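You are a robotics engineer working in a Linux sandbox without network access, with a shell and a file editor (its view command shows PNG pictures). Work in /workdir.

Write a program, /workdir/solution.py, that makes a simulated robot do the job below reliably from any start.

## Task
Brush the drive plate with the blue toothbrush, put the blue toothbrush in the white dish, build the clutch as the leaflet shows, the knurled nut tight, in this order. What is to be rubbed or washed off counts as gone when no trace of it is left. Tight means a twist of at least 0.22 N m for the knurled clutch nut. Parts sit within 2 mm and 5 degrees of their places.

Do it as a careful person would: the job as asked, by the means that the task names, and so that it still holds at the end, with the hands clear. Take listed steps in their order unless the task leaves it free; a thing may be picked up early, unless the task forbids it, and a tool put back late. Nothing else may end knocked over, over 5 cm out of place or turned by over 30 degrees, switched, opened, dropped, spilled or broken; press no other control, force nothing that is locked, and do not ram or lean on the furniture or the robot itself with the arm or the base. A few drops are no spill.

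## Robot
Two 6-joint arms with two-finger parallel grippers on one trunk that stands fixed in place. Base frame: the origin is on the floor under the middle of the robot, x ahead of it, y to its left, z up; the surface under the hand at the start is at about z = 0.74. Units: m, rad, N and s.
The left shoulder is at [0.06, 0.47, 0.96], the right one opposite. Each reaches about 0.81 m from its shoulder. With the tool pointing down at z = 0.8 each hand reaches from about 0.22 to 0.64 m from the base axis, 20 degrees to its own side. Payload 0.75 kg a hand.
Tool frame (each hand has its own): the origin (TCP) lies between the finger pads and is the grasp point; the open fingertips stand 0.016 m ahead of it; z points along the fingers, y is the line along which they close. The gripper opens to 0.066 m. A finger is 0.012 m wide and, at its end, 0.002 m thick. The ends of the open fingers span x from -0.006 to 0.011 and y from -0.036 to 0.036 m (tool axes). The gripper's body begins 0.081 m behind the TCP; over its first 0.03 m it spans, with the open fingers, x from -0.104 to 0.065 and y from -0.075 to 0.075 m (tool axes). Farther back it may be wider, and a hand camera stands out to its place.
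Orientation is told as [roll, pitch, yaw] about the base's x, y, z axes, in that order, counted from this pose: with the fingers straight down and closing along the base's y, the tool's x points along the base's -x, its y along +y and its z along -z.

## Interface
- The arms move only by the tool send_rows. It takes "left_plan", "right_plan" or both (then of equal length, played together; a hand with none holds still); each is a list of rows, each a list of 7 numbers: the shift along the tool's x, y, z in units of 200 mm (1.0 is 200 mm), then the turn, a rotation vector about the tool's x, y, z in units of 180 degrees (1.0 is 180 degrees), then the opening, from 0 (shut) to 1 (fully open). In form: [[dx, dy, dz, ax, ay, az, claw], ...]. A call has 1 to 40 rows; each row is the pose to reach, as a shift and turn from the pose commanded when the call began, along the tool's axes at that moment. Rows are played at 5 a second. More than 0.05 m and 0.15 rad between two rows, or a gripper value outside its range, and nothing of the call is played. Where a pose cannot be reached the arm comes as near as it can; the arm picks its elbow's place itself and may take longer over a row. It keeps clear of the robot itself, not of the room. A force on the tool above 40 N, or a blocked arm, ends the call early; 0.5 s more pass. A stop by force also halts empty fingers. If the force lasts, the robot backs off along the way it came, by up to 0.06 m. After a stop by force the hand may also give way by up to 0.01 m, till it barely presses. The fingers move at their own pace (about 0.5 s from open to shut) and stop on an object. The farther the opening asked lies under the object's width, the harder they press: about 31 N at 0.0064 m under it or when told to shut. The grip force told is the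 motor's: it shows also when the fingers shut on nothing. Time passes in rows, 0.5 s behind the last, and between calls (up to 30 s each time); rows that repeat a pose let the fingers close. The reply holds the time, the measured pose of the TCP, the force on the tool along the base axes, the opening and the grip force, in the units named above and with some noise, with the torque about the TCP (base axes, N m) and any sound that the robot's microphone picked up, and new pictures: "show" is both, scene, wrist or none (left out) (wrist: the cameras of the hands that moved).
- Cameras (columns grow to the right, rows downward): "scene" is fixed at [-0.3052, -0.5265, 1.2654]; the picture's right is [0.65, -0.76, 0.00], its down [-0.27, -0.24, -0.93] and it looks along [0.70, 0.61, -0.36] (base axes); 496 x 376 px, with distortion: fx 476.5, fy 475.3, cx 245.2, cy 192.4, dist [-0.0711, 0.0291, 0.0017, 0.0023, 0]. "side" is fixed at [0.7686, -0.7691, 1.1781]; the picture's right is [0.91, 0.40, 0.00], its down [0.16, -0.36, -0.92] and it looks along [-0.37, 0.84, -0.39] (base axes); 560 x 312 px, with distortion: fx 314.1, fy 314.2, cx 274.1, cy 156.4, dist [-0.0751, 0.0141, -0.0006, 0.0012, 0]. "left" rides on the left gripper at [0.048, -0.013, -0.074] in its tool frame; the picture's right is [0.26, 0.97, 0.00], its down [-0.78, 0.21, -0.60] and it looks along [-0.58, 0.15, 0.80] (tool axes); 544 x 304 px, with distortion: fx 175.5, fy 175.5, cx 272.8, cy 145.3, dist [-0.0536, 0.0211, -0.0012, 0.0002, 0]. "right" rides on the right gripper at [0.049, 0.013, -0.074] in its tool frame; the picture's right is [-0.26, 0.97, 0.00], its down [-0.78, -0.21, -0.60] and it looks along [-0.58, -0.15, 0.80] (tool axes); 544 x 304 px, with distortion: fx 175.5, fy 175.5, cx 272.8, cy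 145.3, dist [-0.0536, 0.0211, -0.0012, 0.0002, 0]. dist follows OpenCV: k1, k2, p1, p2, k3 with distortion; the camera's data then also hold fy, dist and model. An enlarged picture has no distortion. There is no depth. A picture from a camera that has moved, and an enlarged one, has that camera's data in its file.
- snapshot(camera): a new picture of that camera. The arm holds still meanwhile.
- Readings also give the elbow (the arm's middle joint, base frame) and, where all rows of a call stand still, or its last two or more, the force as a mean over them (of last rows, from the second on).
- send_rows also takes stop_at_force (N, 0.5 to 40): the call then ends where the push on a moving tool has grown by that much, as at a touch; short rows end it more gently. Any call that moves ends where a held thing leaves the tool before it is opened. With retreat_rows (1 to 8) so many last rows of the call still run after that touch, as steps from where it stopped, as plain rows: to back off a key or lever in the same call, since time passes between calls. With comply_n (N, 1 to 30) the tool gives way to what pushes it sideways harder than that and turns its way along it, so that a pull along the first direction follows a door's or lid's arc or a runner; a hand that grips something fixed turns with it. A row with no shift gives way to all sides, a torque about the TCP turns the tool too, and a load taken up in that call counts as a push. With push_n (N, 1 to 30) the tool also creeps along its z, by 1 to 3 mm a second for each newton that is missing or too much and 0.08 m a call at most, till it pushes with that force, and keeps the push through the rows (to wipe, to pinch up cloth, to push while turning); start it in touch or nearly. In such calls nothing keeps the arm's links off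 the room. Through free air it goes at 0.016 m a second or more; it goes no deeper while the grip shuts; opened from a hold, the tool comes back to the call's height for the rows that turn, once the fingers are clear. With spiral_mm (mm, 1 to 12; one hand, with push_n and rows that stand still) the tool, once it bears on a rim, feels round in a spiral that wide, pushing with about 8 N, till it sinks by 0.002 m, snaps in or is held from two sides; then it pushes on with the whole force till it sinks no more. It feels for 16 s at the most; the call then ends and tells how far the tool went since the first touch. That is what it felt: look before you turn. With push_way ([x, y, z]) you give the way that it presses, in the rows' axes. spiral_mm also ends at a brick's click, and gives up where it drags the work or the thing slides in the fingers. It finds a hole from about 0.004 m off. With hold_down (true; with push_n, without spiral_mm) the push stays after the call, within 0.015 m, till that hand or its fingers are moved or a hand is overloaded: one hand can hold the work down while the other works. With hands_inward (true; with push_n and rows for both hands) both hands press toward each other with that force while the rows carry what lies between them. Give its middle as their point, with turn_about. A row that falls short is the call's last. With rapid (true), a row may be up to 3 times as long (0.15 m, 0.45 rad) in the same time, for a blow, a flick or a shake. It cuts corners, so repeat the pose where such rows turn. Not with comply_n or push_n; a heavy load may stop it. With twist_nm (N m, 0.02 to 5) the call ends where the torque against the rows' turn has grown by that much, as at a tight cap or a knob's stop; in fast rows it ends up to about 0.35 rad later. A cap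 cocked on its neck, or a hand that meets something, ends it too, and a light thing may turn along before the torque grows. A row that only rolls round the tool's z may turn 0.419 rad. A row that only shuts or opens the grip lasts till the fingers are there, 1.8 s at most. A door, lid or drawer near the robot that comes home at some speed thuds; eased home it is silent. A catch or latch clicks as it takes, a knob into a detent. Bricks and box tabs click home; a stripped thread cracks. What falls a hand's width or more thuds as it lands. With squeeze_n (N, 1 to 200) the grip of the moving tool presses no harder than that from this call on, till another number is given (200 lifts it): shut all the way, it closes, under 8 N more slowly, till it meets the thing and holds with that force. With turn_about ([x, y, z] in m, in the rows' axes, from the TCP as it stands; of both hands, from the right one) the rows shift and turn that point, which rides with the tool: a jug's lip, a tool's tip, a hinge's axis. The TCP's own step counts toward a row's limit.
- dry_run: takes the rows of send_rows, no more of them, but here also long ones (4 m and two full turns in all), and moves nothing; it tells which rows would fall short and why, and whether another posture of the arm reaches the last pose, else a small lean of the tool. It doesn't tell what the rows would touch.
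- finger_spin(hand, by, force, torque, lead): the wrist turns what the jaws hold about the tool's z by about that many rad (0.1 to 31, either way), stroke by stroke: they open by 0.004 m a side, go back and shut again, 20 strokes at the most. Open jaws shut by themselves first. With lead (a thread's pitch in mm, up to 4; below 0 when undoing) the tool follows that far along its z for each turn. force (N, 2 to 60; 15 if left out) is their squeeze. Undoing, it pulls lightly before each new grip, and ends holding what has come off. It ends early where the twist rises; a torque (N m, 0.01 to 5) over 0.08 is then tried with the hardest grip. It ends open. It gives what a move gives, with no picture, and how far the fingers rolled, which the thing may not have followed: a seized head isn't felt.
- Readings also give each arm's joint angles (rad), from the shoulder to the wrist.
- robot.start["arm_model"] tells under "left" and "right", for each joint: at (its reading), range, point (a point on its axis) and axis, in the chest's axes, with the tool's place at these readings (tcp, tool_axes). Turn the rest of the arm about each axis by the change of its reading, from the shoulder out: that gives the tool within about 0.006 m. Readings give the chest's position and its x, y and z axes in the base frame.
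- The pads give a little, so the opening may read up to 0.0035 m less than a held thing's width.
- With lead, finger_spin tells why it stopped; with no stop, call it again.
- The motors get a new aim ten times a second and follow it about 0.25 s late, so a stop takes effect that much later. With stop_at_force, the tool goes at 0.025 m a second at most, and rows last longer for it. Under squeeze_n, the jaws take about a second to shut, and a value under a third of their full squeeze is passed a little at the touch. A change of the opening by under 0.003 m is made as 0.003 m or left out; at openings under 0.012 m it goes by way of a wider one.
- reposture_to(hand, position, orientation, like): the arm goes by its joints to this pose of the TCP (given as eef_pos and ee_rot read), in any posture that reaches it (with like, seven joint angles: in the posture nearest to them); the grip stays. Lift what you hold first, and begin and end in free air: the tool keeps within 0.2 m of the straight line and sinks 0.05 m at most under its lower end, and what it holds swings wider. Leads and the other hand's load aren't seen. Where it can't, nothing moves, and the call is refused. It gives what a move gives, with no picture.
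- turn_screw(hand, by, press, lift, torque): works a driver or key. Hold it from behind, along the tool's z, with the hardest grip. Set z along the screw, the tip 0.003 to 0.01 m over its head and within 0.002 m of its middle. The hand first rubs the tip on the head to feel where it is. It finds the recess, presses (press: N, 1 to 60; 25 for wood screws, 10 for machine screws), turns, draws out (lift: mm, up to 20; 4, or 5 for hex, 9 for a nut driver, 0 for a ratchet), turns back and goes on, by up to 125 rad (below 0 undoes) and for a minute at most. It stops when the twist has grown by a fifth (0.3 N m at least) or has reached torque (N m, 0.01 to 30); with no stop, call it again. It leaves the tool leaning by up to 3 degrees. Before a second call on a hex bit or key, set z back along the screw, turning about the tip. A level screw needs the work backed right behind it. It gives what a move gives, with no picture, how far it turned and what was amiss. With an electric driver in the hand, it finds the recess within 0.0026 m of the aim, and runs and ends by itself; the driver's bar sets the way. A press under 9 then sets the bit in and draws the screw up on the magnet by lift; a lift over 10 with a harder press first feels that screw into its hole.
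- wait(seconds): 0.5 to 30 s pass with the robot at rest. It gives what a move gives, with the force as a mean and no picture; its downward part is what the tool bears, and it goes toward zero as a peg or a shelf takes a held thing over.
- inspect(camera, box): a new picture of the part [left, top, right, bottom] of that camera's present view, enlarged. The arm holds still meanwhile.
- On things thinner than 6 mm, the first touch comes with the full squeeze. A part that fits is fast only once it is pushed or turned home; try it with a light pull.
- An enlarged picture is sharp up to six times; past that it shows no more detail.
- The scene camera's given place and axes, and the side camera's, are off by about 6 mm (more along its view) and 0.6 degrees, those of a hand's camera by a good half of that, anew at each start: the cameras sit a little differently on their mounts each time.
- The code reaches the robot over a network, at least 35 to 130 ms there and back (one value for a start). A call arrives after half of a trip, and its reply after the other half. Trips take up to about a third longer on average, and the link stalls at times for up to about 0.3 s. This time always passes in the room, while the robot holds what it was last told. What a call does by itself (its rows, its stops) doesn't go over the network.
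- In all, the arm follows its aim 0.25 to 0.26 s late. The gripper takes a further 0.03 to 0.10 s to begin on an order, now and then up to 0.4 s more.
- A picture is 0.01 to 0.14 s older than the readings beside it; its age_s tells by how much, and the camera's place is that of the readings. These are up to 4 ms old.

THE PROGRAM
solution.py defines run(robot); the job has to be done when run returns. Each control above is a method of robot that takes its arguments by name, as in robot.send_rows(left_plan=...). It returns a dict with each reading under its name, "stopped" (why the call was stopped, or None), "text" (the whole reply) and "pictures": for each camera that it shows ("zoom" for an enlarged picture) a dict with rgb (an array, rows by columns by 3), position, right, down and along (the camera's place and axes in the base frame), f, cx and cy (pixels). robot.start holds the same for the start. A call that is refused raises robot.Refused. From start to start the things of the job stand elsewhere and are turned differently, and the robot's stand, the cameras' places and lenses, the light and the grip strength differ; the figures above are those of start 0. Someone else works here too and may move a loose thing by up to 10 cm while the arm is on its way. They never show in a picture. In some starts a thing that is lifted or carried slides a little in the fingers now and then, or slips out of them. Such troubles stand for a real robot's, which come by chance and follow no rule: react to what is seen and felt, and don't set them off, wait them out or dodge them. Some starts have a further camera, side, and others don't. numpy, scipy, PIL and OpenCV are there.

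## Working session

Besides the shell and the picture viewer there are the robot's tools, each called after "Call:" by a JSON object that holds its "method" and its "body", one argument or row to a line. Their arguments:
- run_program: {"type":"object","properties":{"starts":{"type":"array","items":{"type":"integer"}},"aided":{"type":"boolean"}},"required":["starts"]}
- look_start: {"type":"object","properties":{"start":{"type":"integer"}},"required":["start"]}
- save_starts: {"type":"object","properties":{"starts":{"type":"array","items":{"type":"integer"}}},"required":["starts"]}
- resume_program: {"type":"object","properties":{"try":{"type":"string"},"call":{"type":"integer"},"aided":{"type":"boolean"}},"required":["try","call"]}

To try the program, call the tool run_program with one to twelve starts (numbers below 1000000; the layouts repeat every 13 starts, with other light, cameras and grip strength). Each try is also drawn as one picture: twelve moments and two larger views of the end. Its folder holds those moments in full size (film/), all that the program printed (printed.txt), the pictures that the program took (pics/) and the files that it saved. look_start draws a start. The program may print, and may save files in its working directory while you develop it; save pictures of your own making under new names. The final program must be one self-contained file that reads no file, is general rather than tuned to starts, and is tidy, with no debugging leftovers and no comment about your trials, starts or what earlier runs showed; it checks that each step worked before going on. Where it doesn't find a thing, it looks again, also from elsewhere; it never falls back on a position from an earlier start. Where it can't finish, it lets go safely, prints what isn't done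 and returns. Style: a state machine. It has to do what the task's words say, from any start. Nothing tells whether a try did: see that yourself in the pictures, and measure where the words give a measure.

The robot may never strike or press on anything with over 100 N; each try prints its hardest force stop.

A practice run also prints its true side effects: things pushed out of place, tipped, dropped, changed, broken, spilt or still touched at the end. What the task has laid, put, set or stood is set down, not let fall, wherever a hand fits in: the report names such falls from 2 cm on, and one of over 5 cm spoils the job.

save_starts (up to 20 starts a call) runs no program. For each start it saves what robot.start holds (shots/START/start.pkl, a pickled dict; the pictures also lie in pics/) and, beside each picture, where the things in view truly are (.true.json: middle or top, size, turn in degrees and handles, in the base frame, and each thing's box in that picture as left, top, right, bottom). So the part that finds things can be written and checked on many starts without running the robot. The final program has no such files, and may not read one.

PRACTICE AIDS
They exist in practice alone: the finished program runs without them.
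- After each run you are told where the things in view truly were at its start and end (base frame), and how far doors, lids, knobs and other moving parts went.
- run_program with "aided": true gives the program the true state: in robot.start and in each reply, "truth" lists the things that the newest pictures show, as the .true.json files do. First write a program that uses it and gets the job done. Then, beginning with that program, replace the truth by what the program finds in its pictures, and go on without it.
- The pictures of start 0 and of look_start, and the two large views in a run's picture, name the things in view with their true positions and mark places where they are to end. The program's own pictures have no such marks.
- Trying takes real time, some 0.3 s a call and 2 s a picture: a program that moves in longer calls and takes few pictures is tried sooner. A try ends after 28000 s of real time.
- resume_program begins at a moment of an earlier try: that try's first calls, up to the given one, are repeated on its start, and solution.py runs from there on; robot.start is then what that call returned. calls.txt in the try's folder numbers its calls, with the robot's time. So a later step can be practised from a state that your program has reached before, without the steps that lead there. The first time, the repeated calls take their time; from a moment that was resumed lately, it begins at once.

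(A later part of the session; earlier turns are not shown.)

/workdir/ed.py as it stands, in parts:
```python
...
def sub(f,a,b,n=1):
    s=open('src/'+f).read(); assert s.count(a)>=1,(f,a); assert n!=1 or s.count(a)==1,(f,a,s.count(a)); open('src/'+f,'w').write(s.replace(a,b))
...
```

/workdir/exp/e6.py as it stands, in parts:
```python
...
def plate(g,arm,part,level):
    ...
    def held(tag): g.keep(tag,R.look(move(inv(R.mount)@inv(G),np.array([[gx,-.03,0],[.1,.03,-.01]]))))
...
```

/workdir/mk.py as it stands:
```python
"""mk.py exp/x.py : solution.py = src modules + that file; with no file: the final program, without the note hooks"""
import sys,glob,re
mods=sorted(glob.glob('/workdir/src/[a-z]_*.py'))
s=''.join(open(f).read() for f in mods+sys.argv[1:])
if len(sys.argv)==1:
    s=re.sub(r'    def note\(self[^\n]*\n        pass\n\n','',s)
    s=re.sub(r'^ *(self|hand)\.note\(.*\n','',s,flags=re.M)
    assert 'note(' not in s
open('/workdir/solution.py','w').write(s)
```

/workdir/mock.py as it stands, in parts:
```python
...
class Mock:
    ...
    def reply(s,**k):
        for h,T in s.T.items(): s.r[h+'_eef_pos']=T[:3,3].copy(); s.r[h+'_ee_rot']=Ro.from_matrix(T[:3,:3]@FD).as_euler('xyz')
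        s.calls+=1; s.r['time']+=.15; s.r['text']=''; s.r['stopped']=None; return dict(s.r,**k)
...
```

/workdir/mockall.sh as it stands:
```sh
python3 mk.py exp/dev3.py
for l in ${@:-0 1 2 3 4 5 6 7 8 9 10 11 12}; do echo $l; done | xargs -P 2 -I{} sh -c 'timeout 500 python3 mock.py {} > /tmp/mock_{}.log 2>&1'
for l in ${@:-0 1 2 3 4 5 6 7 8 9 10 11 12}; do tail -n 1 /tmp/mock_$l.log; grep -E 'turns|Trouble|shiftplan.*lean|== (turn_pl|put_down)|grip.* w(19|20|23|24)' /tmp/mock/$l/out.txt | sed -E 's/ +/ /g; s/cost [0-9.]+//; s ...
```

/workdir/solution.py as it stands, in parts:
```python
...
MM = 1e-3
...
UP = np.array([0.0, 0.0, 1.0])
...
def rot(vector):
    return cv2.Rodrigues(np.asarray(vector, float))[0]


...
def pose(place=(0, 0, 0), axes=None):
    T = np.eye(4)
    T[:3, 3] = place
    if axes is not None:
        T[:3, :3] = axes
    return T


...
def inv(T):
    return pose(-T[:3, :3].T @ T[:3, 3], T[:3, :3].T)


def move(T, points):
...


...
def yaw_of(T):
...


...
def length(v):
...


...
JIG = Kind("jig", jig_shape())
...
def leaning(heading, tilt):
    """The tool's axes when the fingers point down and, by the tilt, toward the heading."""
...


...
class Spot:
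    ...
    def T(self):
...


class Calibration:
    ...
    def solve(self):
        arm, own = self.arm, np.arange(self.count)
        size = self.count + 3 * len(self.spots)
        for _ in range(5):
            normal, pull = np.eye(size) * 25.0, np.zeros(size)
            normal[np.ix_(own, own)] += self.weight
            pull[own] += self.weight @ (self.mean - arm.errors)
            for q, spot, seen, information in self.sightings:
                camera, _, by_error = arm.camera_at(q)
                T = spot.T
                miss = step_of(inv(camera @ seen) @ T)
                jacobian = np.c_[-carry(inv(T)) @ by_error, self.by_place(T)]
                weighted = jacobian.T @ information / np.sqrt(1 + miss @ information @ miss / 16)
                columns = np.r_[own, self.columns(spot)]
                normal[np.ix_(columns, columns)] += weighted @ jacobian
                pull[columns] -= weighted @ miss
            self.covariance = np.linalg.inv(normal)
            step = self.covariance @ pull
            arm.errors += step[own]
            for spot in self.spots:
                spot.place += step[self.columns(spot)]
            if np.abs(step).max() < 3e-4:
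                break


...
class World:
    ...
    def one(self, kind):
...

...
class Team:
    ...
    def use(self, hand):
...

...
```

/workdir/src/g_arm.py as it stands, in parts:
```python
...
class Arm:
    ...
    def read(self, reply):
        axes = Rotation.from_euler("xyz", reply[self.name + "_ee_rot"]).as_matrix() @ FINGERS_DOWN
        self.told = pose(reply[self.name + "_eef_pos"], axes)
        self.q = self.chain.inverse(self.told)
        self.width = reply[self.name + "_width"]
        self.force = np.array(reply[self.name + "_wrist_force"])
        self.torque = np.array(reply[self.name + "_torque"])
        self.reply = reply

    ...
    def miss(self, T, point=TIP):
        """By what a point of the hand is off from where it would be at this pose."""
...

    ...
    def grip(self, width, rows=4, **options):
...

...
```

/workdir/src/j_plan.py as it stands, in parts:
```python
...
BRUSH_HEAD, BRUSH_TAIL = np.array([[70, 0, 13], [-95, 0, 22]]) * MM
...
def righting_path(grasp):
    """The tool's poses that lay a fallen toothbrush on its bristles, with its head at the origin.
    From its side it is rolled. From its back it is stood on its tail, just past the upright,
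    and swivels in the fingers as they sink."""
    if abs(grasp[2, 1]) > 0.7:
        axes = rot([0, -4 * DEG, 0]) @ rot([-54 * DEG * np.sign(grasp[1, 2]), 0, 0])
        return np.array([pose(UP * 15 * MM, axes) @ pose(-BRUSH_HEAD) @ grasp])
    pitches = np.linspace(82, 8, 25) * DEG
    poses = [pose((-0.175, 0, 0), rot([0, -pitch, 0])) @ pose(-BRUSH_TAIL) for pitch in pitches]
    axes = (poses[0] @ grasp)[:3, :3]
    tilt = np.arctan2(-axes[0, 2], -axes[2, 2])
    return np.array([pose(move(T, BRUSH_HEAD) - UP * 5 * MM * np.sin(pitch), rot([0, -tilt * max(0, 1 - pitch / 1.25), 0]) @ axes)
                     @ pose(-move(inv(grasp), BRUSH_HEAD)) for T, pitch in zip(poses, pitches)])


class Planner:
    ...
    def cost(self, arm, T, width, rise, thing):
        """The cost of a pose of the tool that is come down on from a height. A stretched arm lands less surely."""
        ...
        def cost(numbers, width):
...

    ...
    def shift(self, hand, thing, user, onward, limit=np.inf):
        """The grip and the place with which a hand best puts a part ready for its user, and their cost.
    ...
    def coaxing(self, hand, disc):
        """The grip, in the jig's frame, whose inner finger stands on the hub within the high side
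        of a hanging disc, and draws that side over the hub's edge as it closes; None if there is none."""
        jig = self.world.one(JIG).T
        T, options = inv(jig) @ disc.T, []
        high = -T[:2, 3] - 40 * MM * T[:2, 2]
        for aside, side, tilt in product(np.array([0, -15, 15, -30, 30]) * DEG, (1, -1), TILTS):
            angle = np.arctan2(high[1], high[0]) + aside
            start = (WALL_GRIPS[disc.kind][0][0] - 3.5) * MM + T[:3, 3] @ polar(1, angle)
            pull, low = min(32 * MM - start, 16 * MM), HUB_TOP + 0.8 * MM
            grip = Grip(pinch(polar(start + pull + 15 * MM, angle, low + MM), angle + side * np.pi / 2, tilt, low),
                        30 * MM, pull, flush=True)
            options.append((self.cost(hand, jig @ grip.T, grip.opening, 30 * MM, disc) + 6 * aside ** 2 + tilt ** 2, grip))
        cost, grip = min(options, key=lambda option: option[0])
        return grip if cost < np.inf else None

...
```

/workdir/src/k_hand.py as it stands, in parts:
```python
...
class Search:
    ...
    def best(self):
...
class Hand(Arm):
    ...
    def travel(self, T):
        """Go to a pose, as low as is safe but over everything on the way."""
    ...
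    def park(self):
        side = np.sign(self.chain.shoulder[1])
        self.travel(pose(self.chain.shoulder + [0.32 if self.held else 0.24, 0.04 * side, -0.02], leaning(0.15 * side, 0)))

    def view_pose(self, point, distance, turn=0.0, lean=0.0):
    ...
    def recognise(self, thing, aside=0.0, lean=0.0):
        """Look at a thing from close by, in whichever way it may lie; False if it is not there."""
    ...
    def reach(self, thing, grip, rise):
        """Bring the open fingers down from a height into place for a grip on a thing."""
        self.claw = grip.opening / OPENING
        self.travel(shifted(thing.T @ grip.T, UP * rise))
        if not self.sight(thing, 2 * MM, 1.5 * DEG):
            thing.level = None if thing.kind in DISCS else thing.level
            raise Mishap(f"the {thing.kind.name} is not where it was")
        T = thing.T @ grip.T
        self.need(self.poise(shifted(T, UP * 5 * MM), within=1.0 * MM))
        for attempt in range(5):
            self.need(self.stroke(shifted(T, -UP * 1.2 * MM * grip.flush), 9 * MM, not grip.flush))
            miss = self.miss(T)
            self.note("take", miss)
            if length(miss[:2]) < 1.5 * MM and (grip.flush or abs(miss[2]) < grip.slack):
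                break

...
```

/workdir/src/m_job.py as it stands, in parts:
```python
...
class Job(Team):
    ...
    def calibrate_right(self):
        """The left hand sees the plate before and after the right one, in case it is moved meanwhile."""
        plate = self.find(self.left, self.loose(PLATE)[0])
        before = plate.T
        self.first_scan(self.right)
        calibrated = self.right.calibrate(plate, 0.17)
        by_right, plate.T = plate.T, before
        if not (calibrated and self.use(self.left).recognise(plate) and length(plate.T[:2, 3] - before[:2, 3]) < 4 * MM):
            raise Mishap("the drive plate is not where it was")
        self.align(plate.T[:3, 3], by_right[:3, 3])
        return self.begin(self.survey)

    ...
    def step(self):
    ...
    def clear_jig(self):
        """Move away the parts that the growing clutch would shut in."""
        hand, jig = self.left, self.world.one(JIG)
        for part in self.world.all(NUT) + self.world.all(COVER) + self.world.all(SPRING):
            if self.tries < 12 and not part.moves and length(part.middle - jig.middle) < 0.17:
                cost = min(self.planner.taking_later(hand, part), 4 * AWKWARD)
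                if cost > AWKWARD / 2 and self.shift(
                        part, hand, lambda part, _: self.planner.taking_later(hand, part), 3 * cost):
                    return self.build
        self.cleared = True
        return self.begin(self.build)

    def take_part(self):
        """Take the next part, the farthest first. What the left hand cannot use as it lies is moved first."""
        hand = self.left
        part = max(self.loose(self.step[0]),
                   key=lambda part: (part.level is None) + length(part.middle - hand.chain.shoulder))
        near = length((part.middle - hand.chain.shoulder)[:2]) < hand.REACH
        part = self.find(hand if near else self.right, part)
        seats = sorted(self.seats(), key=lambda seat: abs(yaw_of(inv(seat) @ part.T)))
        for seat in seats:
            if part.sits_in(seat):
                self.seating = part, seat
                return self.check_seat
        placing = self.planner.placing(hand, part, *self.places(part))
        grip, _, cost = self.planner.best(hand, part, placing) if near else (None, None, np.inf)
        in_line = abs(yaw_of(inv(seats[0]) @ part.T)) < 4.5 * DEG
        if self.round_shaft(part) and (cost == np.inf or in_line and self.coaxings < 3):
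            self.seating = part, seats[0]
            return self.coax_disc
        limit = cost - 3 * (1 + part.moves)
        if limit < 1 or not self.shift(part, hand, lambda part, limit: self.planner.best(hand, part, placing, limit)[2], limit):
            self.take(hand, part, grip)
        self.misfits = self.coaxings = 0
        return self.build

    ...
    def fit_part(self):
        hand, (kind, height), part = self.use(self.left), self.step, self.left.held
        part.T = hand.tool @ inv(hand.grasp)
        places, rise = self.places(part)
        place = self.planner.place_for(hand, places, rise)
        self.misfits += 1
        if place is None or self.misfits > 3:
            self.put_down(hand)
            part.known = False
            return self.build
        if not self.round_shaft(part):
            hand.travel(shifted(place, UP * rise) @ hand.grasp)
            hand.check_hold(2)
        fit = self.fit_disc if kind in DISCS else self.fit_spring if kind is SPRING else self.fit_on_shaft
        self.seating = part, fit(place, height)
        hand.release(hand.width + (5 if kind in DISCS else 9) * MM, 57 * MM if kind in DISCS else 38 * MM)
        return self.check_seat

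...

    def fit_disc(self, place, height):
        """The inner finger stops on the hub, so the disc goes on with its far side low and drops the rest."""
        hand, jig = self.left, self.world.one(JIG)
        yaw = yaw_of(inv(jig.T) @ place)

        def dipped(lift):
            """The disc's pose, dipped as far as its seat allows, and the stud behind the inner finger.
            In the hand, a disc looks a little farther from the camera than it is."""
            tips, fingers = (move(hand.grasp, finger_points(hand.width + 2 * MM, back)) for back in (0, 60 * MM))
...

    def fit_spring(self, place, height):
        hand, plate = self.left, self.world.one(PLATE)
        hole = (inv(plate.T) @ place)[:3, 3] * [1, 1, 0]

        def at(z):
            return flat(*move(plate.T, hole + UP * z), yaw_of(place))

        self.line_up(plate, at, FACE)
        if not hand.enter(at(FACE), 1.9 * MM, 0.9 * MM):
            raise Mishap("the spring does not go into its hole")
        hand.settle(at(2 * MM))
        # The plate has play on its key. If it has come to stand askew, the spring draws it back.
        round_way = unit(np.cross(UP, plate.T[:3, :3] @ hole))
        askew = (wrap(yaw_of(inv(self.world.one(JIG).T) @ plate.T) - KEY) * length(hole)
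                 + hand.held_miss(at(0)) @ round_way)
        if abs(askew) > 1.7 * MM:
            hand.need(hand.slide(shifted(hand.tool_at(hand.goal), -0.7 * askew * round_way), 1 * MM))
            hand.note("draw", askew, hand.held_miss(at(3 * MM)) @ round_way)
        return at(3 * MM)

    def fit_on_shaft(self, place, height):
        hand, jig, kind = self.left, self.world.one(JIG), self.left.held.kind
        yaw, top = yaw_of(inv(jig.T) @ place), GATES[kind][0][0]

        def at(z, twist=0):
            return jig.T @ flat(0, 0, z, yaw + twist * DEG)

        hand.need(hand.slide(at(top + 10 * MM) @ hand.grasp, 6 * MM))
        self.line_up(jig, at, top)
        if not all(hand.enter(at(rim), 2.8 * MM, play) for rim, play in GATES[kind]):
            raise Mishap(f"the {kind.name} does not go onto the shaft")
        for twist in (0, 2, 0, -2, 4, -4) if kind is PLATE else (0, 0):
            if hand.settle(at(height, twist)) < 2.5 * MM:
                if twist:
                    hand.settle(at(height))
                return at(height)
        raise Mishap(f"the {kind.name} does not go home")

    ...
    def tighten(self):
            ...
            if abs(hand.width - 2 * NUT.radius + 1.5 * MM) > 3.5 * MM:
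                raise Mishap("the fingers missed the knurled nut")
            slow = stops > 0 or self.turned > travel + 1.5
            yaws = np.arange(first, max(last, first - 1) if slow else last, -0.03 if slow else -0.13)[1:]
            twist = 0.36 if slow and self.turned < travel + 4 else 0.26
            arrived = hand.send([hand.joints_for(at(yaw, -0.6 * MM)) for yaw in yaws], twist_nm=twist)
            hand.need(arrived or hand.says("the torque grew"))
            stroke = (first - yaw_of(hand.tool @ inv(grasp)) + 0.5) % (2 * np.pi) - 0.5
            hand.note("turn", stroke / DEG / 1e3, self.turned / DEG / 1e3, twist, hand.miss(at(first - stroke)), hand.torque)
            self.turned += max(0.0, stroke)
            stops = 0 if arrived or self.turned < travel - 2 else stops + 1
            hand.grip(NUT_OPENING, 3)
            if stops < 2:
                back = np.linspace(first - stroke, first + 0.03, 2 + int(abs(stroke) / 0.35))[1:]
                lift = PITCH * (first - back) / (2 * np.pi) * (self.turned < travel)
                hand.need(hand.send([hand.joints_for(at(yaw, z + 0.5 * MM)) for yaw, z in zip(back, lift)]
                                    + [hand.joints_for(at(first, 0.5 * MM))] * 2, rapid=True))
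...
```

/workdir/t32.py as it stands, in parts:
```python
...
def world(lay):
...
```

```bash
cd /workdir && cat > e1.py <<'E'
from ed import *
sub('j_plan.py','''    return np.array([pose(move(T, BRUSH_HEAD) - UP * 5 * MM * np.sin(pitch), rot([0, -tilt * max(0, 1 - pitch / 1.25), 0]) @ axes)
                     @ pose(-move(inv(grasp), BRUSH_HEAD)) for T, pitch in zip(poses, pitches)])
''','''    return np.array([pose(move(T, BRUSH_HEAD) - UP * 5 * MM * np.sin(pitch),
                          rot([0, -tilt * max(0, 1 - pitch / 1.25), 0]) @ axes)
                     @ pose(-move(inv(grasp), BRUSH_HEAD)) for T, pitch in zip(poses, pitches)])
''')
sub('j_plan.py','''            options.append((self.cost(hand, jig @ grip.T, grip.opening, 30 * MM, disc) + 6 * aside ** 2 + tilt ** 2, grip))
''','''            cost = self.cost(hand, jig @ grip.T, grip.opening, 30 * MM, disc)
            options.append((cost + 6 * aside ** 2 + tilt ** 2, grip))
''')
sub('k_hand.py','''        self.travel(pose(self.chain.shoulder + [0.32 if self.held else 0.24, 0.04 * side, -0.02], leaning(0.15 * side, 0)))
''','''        place = self.chain.shoulder + [0.32 if self.held else 0.24, 0.04 * side, -0.02]
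        self.travel(pose(place, leaning(0.15 * side, 0)))
''')
sub('m_job.py','''        if not (calibrated and self.use(self.left).recognise(plate) and length(plate.T[:2, 3] - before[:2, 3]) < 4 * MM):
''','''        if not (calibrated and self.use(self.left).recognise(plate) and length((plate.T - before)[:2, 3]) < 4 * MM):
''')
sub('m_job.py','''        if limit < 1 or not self.shift(part, hand, lambda part, limit: self.planner.best(hand, part, placing, limit)[2], limit):
''','''        if limit < 1 or not self.shift(
                part, hand, lambda moved, most: self.planner.best(hand, moved, placing, most)[2], limit):
''')
sub('k_hand.py','for attempt in range(5):','for _ in range(5):')
sub('g_arm.py','''        self.torque = np.array(reply[self.name + "_torque"])
''','')
sub('m_job.py','hand.miss(at(first - stroke)), hand.torque)','hand.miss(at(first - stroke)), hand.reply["left_torque"])')
sub('m_job.py','''        hand, (kind, height), part = self.use(self.left), self.step, self.left.held
''','''        hand, kind, part = self.use(self.left), self.step[0], self.left.held
''')
sub('m_job.py','fit(place, height)','fit(place)')
sub('m_job.py','''    def fit_disc(self, place, height):''','''    def fit_disc(self, place):''')
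sub('m_job.py','''        hand, jig = self.left, self.world.one(JIG)
        yaw = yaw_of(inv(jig.T) @ place)
''','''        hand, jig, height = self.left, self.world.one(JIG), self.step[1]
        yaw = yaw_of(inv(jig.T) @ place)
''')
sub('m_job.py','def fit_spring(self, place, height):','def fit_spring(self, place):')
sub('m_job.py','''    def fit_on_shaft(self, place, height):
        hand, jig, kind = self.left, self.world.one(JIG), self.left.held.kind
''','''    def fit_on_shaft(self, place):
        hand, jig, (kind, height) = self.left, self.world.one(JIG), self.step
''')
E
python3 e1.py; ./mockall.sh 2>&1 | grep -E '^[0-9]+ time|Trouble|Error' | cut -c1-120; python3 mk.py;  awk 'length>120{print FNR": "length}' solution.py; python3 -c "import ast;ast.parse(open('solution.py').read())"; cp -r src bak/src_ctx19b; cp solution.py bak/final_19b.py
```

```text
0 time 1310 calls 560 pics 155 The job is done.
1 time 1573 calls 686 pics 170 The job is done.
2 time 1349 calls 574 pics 159 The job is done.
3 time 1508 calls 630 pics 170 The job is done.
4 time 1282 calls 556 pics 155 The job is done.
5 time 1389 calls 583 pics 161 The job is done.
6 time 1276 calls 557 pics 155 The job is done.
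7 time 1375 calls 580 pics 161 The job is done.
8 time 1363 calls 577 pics 161 The job is done.
9 time 1436 calls 600 pics 166 The job is done.
10 time 1244 calls 548 pics 155 The job is done.
11 time 1389 calls 584 pics 161 The job is done.
12 time 1341 calls 575 pics 159 The job is done.
```

```bash
cd /workdir && python3 mk.py && cmp solution.py bak/final_19b.py && echo same && wc solution.py && grep -n "note(" solution.py | head; ls runs | tail -5
```

```text
same
  2673  16892 130810 solution.py
043_start98
044_start81
044_start83
044_start89
044_start91
```

Call:
{"method": "run_program", "body": {
  "starts": [200,201,202,203]
}}

```text
start 200: the program ran to its end; ended at 1755 s after 719 calls; force stops 0; side effects: none; picture: runs/045_start200/film.png
truly, at the start (base frame, m): blue toothbrush middle [0.417, -0.087, 0.755], turned -8.0 degrees; drive plate middle [0.409, 0.053, 0.757], turned 54.0 degrees; brush dish top [0.537, -0.224, 0.744], turned -115.0 degrees; friction disc middle [0.576, 0.418, 0.756], turned -83.0 degrees; steel disc middle [0.601, 0.053, 0.755], turned -61.0 degrees; friction disc middle [0.565, 0.552, 0.756], turned -89.0 degrees; clutch spring middle [0.381, 0.57, 0.751], turned 36.0 degrees; clutch spring middle [0.6, 0.334, 0.751], turned -110.0 degrees; clutch spring middle [0.372, 0.252, 0.751], turned -171.0 degrees; clutch spring middle [0.411, 0.519, 0.751], turned -166.0 degrees; clutch spring middle [0.699, 0.623, 0.751], turned -159.0 degrees; clutch spring middle [0.504, 0.331, 0.751], turned -172.0 degrees; spring cover middle [0.433, 0.418, 0.746], turned 174.0 degrees; knurled clutch nut middle [0.648, 0.228, 0.747], turned 174.0 degrees; brush rest middle [0.396, -0.084, 0.748], turned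 -7.0 degrees; wooden rest middle [0.576, 0.418, 0.747], turned -83.0 degrees
truly, at the end (base frame, m): blue toothbrush middle [0.541, -0.226, 0.748], turned -33.0 degrees; drive plate middle [0.52, 0.22, 0.809], turned -89.0 degrees; brush dish top [0.537, -0.224, 0.744], turned -115.0 degrees; friction disc middle [0.52, 0.22, 0.788], turned -135.0 degrees; steel disc middle [0.52, 0.22, 0.791], turned -150.0 degrees; friction disc middle [0.52, 0.22, 0.793], turned -135.0 degrees; clutch spring middle [0.557, 0.226, 0.806], turned -11.0 degrees; clutch spring middle [0.488, 0.198, 0.806], turned -127.0 degrees; clutch spring middle [0.506, 0.254, 0.806], turned -170.0 degrees; clutch spring middle [0.538, 0.253, 0.806], turned 149.0 degrees; clutch spring middle [0.518, 0.182, 0.806], turned -158.0 degrees; clutch spring middle [0.483, 0.231, 0.806], turned 172.0 degrees; spring cover middle [0.52, 0.22, 0.823], turned 160.0 degrees; knurled clutch nut middle [0.52, 0.22, 0.837], turned -40.0 degrees; wooden rest middle [0.565, 0.552, 0.747], turned -89.0 degrees; wooden rest middle [0.576, 0.418, 0.747], turned -83.0 degrees
The job is done.

start 201: the program ran to its end; ended at 1715 s after 694 calls; force stops 0; side effects: none; picture: runs/045_start201/film.png
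truly, at the start (base frame, m): blue toothbrush middle [0.465, -0.189, 0.755], turned 17.0 degrees; drive plate middle [0.339, -0.005, 0.757], turned -13.0 degrees; brush dish top [0.481, -0.346, 0.744], turned -78.0 degrees; friction disc middle [0.508, 0.296, 0.756], turned -107.0 degrees; steel disc middle [0.525, -0.071, 0.755], turned -101.0 degrees; friction disc middle [0.528, 0.487, 0.756], turned -106.0 degrees; clutch spring middle [0.355, 0.419, 0.751], turned -110.0 degrees; clutch spring middle [0.571, 0.395, 0.751], turned 54.0 degrees; clutch spring middle [0.367, 0.595, 0.751], turned 98.0 degrees; clutch spring middle [0.607, 0.345, 0.751], turned 94.0 degrees; clutch spring middle [0.401, 0.343, 0.751], turned 13.0 degrees; clutch spring middle [0.361, 0.107, 0.751], turned -177.0 degrees; clutch spring middle [0.604, 0.126, 0.751], turned -35.0 degrees; spring cover middle [0.333, 0.221, 0.746], turned -107.0 degrees; knurled clutch nut middle [0.323, 0.326, 0.747], turned -62.0 degrees; brush rest middle [0.445, -0.195, 0.748], turned 17.0 degrees
truly, at the end (base frame, m): blue toothbrush middle [0.484, -0.345, 0.748], turned 12.0 degrees; drive plate middle [0.47, 0.119, 0.809], turned -91.0 degrees; brush dish top [0.481, -0.346, 0.744], turned -78.0 degrees; friction disc middle [0.47, 0.12, 0.788], turned -135.0 degrees; steel disc middle [0.47, 0.12, 0.791], turned -30.0 degrees; friction disc middle [0.47, 0.12, 0.793], turned -136.0 degrees; clutch spring middle [0.467, 0.082, 0.806], turned -35.0 degrees; clutch spring middle [0.434, 0.131, 0.806], turned 26.0 degrees; clutch spring middle [0.489, 0.152, 0.806], turned 35.0 degrees; clutch spring middle [0.498, 0.094, 0.806], turned 64.0 degrees; clutch spring middle [0.439, 0.098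, 0.806], turned -4.0 degrees; clutch spring middle [0.457, 0.155, 0.806], turned -162.0 degrees; clutch spring middle [0.508, 0.125, 0.806], turned -65.0 degrees; spring cover middle [0.47, 0.12, 0.823], turned -121.0 degrees; knurled clutch nut middle [0.47, 0.12, 0.837], turned -68.0 degrees; wooden rest middle [0.528, 0.487, 0.747], turned -106.0 degrees
Trouble: the spring cover slipped out of the hand.
The job is done.

start 202: the program ran to its end; ended at 1865 s after 762 calls; force stops 0; side effects: none; picture: runs/045_start202/film.png
truly, at the start (base frame, m): blue toothbrush middle [0.438, -0.199, 0.755], turned -2.0 degrees; drive plate middle [0.358, -0.05, 0.757], turned 122.0 degrees; brush dish top [0.439, -0.312, 0.744], turned -78.0 degrees; friction disc middle [0.583, 0.262, 0.756], turned -92.0 degrees; steel disc middle [0.556, -0.103, 0.755], turned -84.0 degrees; friction disc middle [0.551, 0.499, 0.756], turned -71.0 degrees; clutch spring middle [0.663, 0.23, 0.751], turned -114.0 degrees; clutch spring middle [0.533, 0.372, 0.751], turned 74.0 degrees; clutch spring middle [0.373, 0.439, 0.751], turned -143.0 degrees; clutch spring middle [0.435, 0.417, 0.751], turned 108.0 degrees; clutch spring middle [0.684, 0.355, 0.751], turned -84.0 degrees; clutch spring middle [0.352, 0.5, 0.751], turned 101.0 degrees; clutch spring middle [0.403, 0.455, 0.751], turned 3.0 degrees; spring cover middle [0.432, 0.319, 0.746], turned -56.0 degrees; knurled clutch nut middle [0.637, 0.151, 0.747], turned -5.0 degrees; brush rest middle [0.416, -0.198, 0.748], turned -2.0 degrees
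truly, at the end (base frame, m): blue toothbrush middle [0.442, -0.309, 0.748], turned 12.0 degrees; drive plate middle [0.52, 0.12, 0.809], turned -90.0 degrees; brush dish top [0.439, -0.312, 0.744], turned -78.0 degrees; friction disc middle [0.52, 0.12, 0.788], turned -135.0 degrees; steel disc middle [0.52, 0.119, 0.791], turned -30.0 degrees; friction disc middle [0.52, 0.119, 0.793], turned -135.0 degrees; clutch spring middle [0.548, 0.094, 0.806], turned -131.0 degrees; clutch spring middle [0.483, 0.131, 0.806], turned 44.0 degrees; clutch spring middle [0.558, 0.125, 0.806], turned 70.0 degrees; clutch spring middle [0.506, 0.155, 0.806], turned 77.0 degrees; clutch spring middle [0.517, 0.081, 0.806], turned -98.0 degrees; clutch spring middle [0.488, 0.098, 0.806], turned -64.0 degrees; clutch spring middle [0.539, 0.152, 0.806], turned -132.0 degrees; spring cover middle [0.519, 0.119, 0.823], turned -145.0 degrees; knurled clutch nut middle [0.52, 0.12, 0.837], turned 99.0 degrees; white dish middle [0.439, -0.312, 0.75], turned -78.0 degrees
Trouble: the fingers missed the spring.
The job is done.

start 203: the program ran to its end; ended at 2031 s after 795 calls; force stops 0; side effects: none; picture: runs/045_start203/film.png
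truly, at the start (base frame, m): blue toothbrush middle [0.433, -0.212, 0.755], turned 7.0 degrees; drive plate middle [0.406, -0.075, 0.757], turned 175.0 degrees; brush dish top [0.493, -0.329, 0.744], turned -84.0 degrees; friction disc middle [0.62, 0.299, 0.756], turned -79.0 degrees; steel disc middle [0.608, -0.097, 0.755], turned -103.0 degrees; friction disc middle [0.537, 0.466, 0.756], turned -94.0 degrees; clutch spring middle [0.279, 0.095, 0.751], turned -82.0 degrees; clutch spring middle [0.321, 0.332, 0.751], turned 3.0 degrees; clutch spring middle [0.327, 0.4, 0.751], turned 73.0 degrees; clutch spring middle [0.653, 0.21, 0.751], turned 133.0 degrees; clutch spring middle [0.318, 0.135, 0.751], turned 18.0 degrees; clutch spring middle [0.418, 0.441, 0.751], turned 6.0 degrees; clutch spring middle [0.409, 0.356, 0.751], turned 123.0 degrees; spring cover middle [0.389, 0.225, 0.746], turned -163.0 degrees; knurled clutch nut middle [0.365, 0.055, 0.747], turned -152.0 degrees; brush rest middle [0.412, -0.214, 0.748], turned 8.0 degrees
truly, at the end (base frame, m): blue toothbrush middle [0.499, -0.33, 0.748], turned 13.0 degrees; drive plate middle [0.52, 0.12, 0.809], turned -90.0 degrees; brush dish top [0.493, -0.329, 0.744], turned -84.0 degrees; friction disc middle [0.52, 0.12, 0.788], turned -90.0 degrees; steel disc middle [0.52, 0.121, 0.791], turned -31.0 degrees; friction disc middle [0.519, 0.12, 0.793], turned -136.0 degrees; clutch spring middle [0.483, 0.132, 0.806], turned -64.0 degrees; clutch spring middle [0.557, 0.126, 0.806], turned -88.0 degrees; clutch spring middle [0.547, 0.094, 0.806], turned -61.0 degrees; clutch spring middle [0.506, 0.156, 0.806], turned 18.0 degrees; clutch spring middle [0.539, 0.153, 0.806],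 turned -101.0 degrees; clutch spring middle [0.488, 0.099, 0.806], turned 19.0 degrees; spring cover middle [0.52, 0.12, 0.823], turned 137.0 degrees; knurled clutch nut middle [0.52, 0.12, 0.837], turned -127.0 degrees; wooden rest middle [0.537, 0.466, 0.747], turned -94.0 degrees; white dish middle [0.493, -0.329, 0.75], turned -84.0 degrees
Trouble: the drive plate is not where it was.
The job is done.
```

View /workdir/runs/045_start200/film.png

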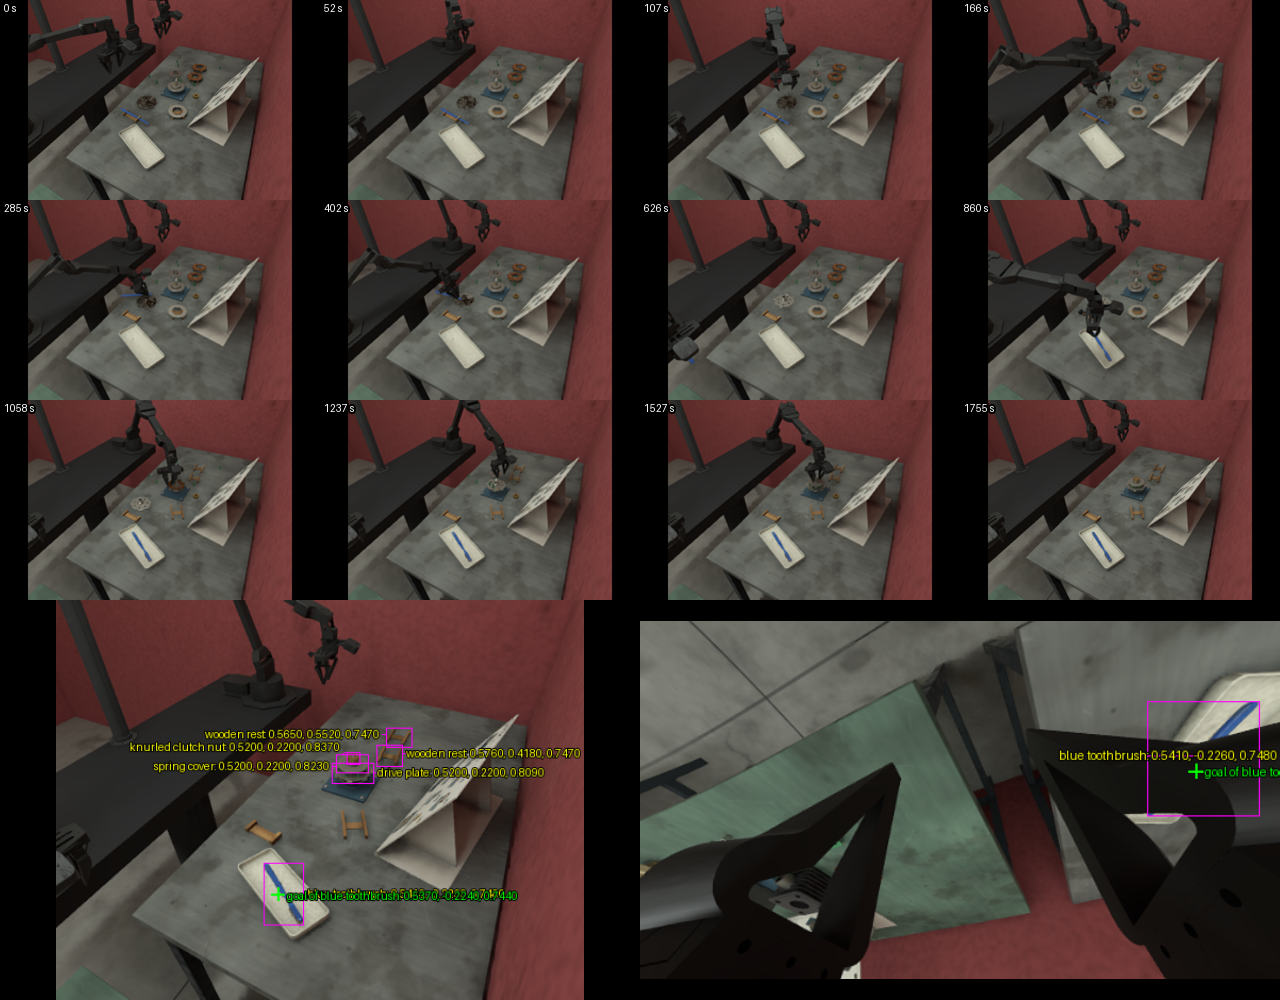

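```bash
cd /workdir; for s in 200 201 202 203; do echo == $s; cat runs/045_start$s/printed.txt; ls runs/045_start$s | head -20; ls runs/045_start$s/pics | wc -l; done
```

```text
== 200
The job is done.
calls.txt
film
film.png
pics
printed.txt
solution.py
340
== 201
Trouble: the spring cover slipped out of the hand.
The job is done.
calls.txt
film
film.png
pics
printed.txt
solution.py
342
== 202
Trouble: the fingers missed the spring.
The job is done.
calls.txt
film
film.png
pics
printed.txt
solution.py
346
== 203
Trouble: the drive plate is not where it was.
The job is done.
calls.txt
film
film.png
pics
printed.txt
solution.py
376
```

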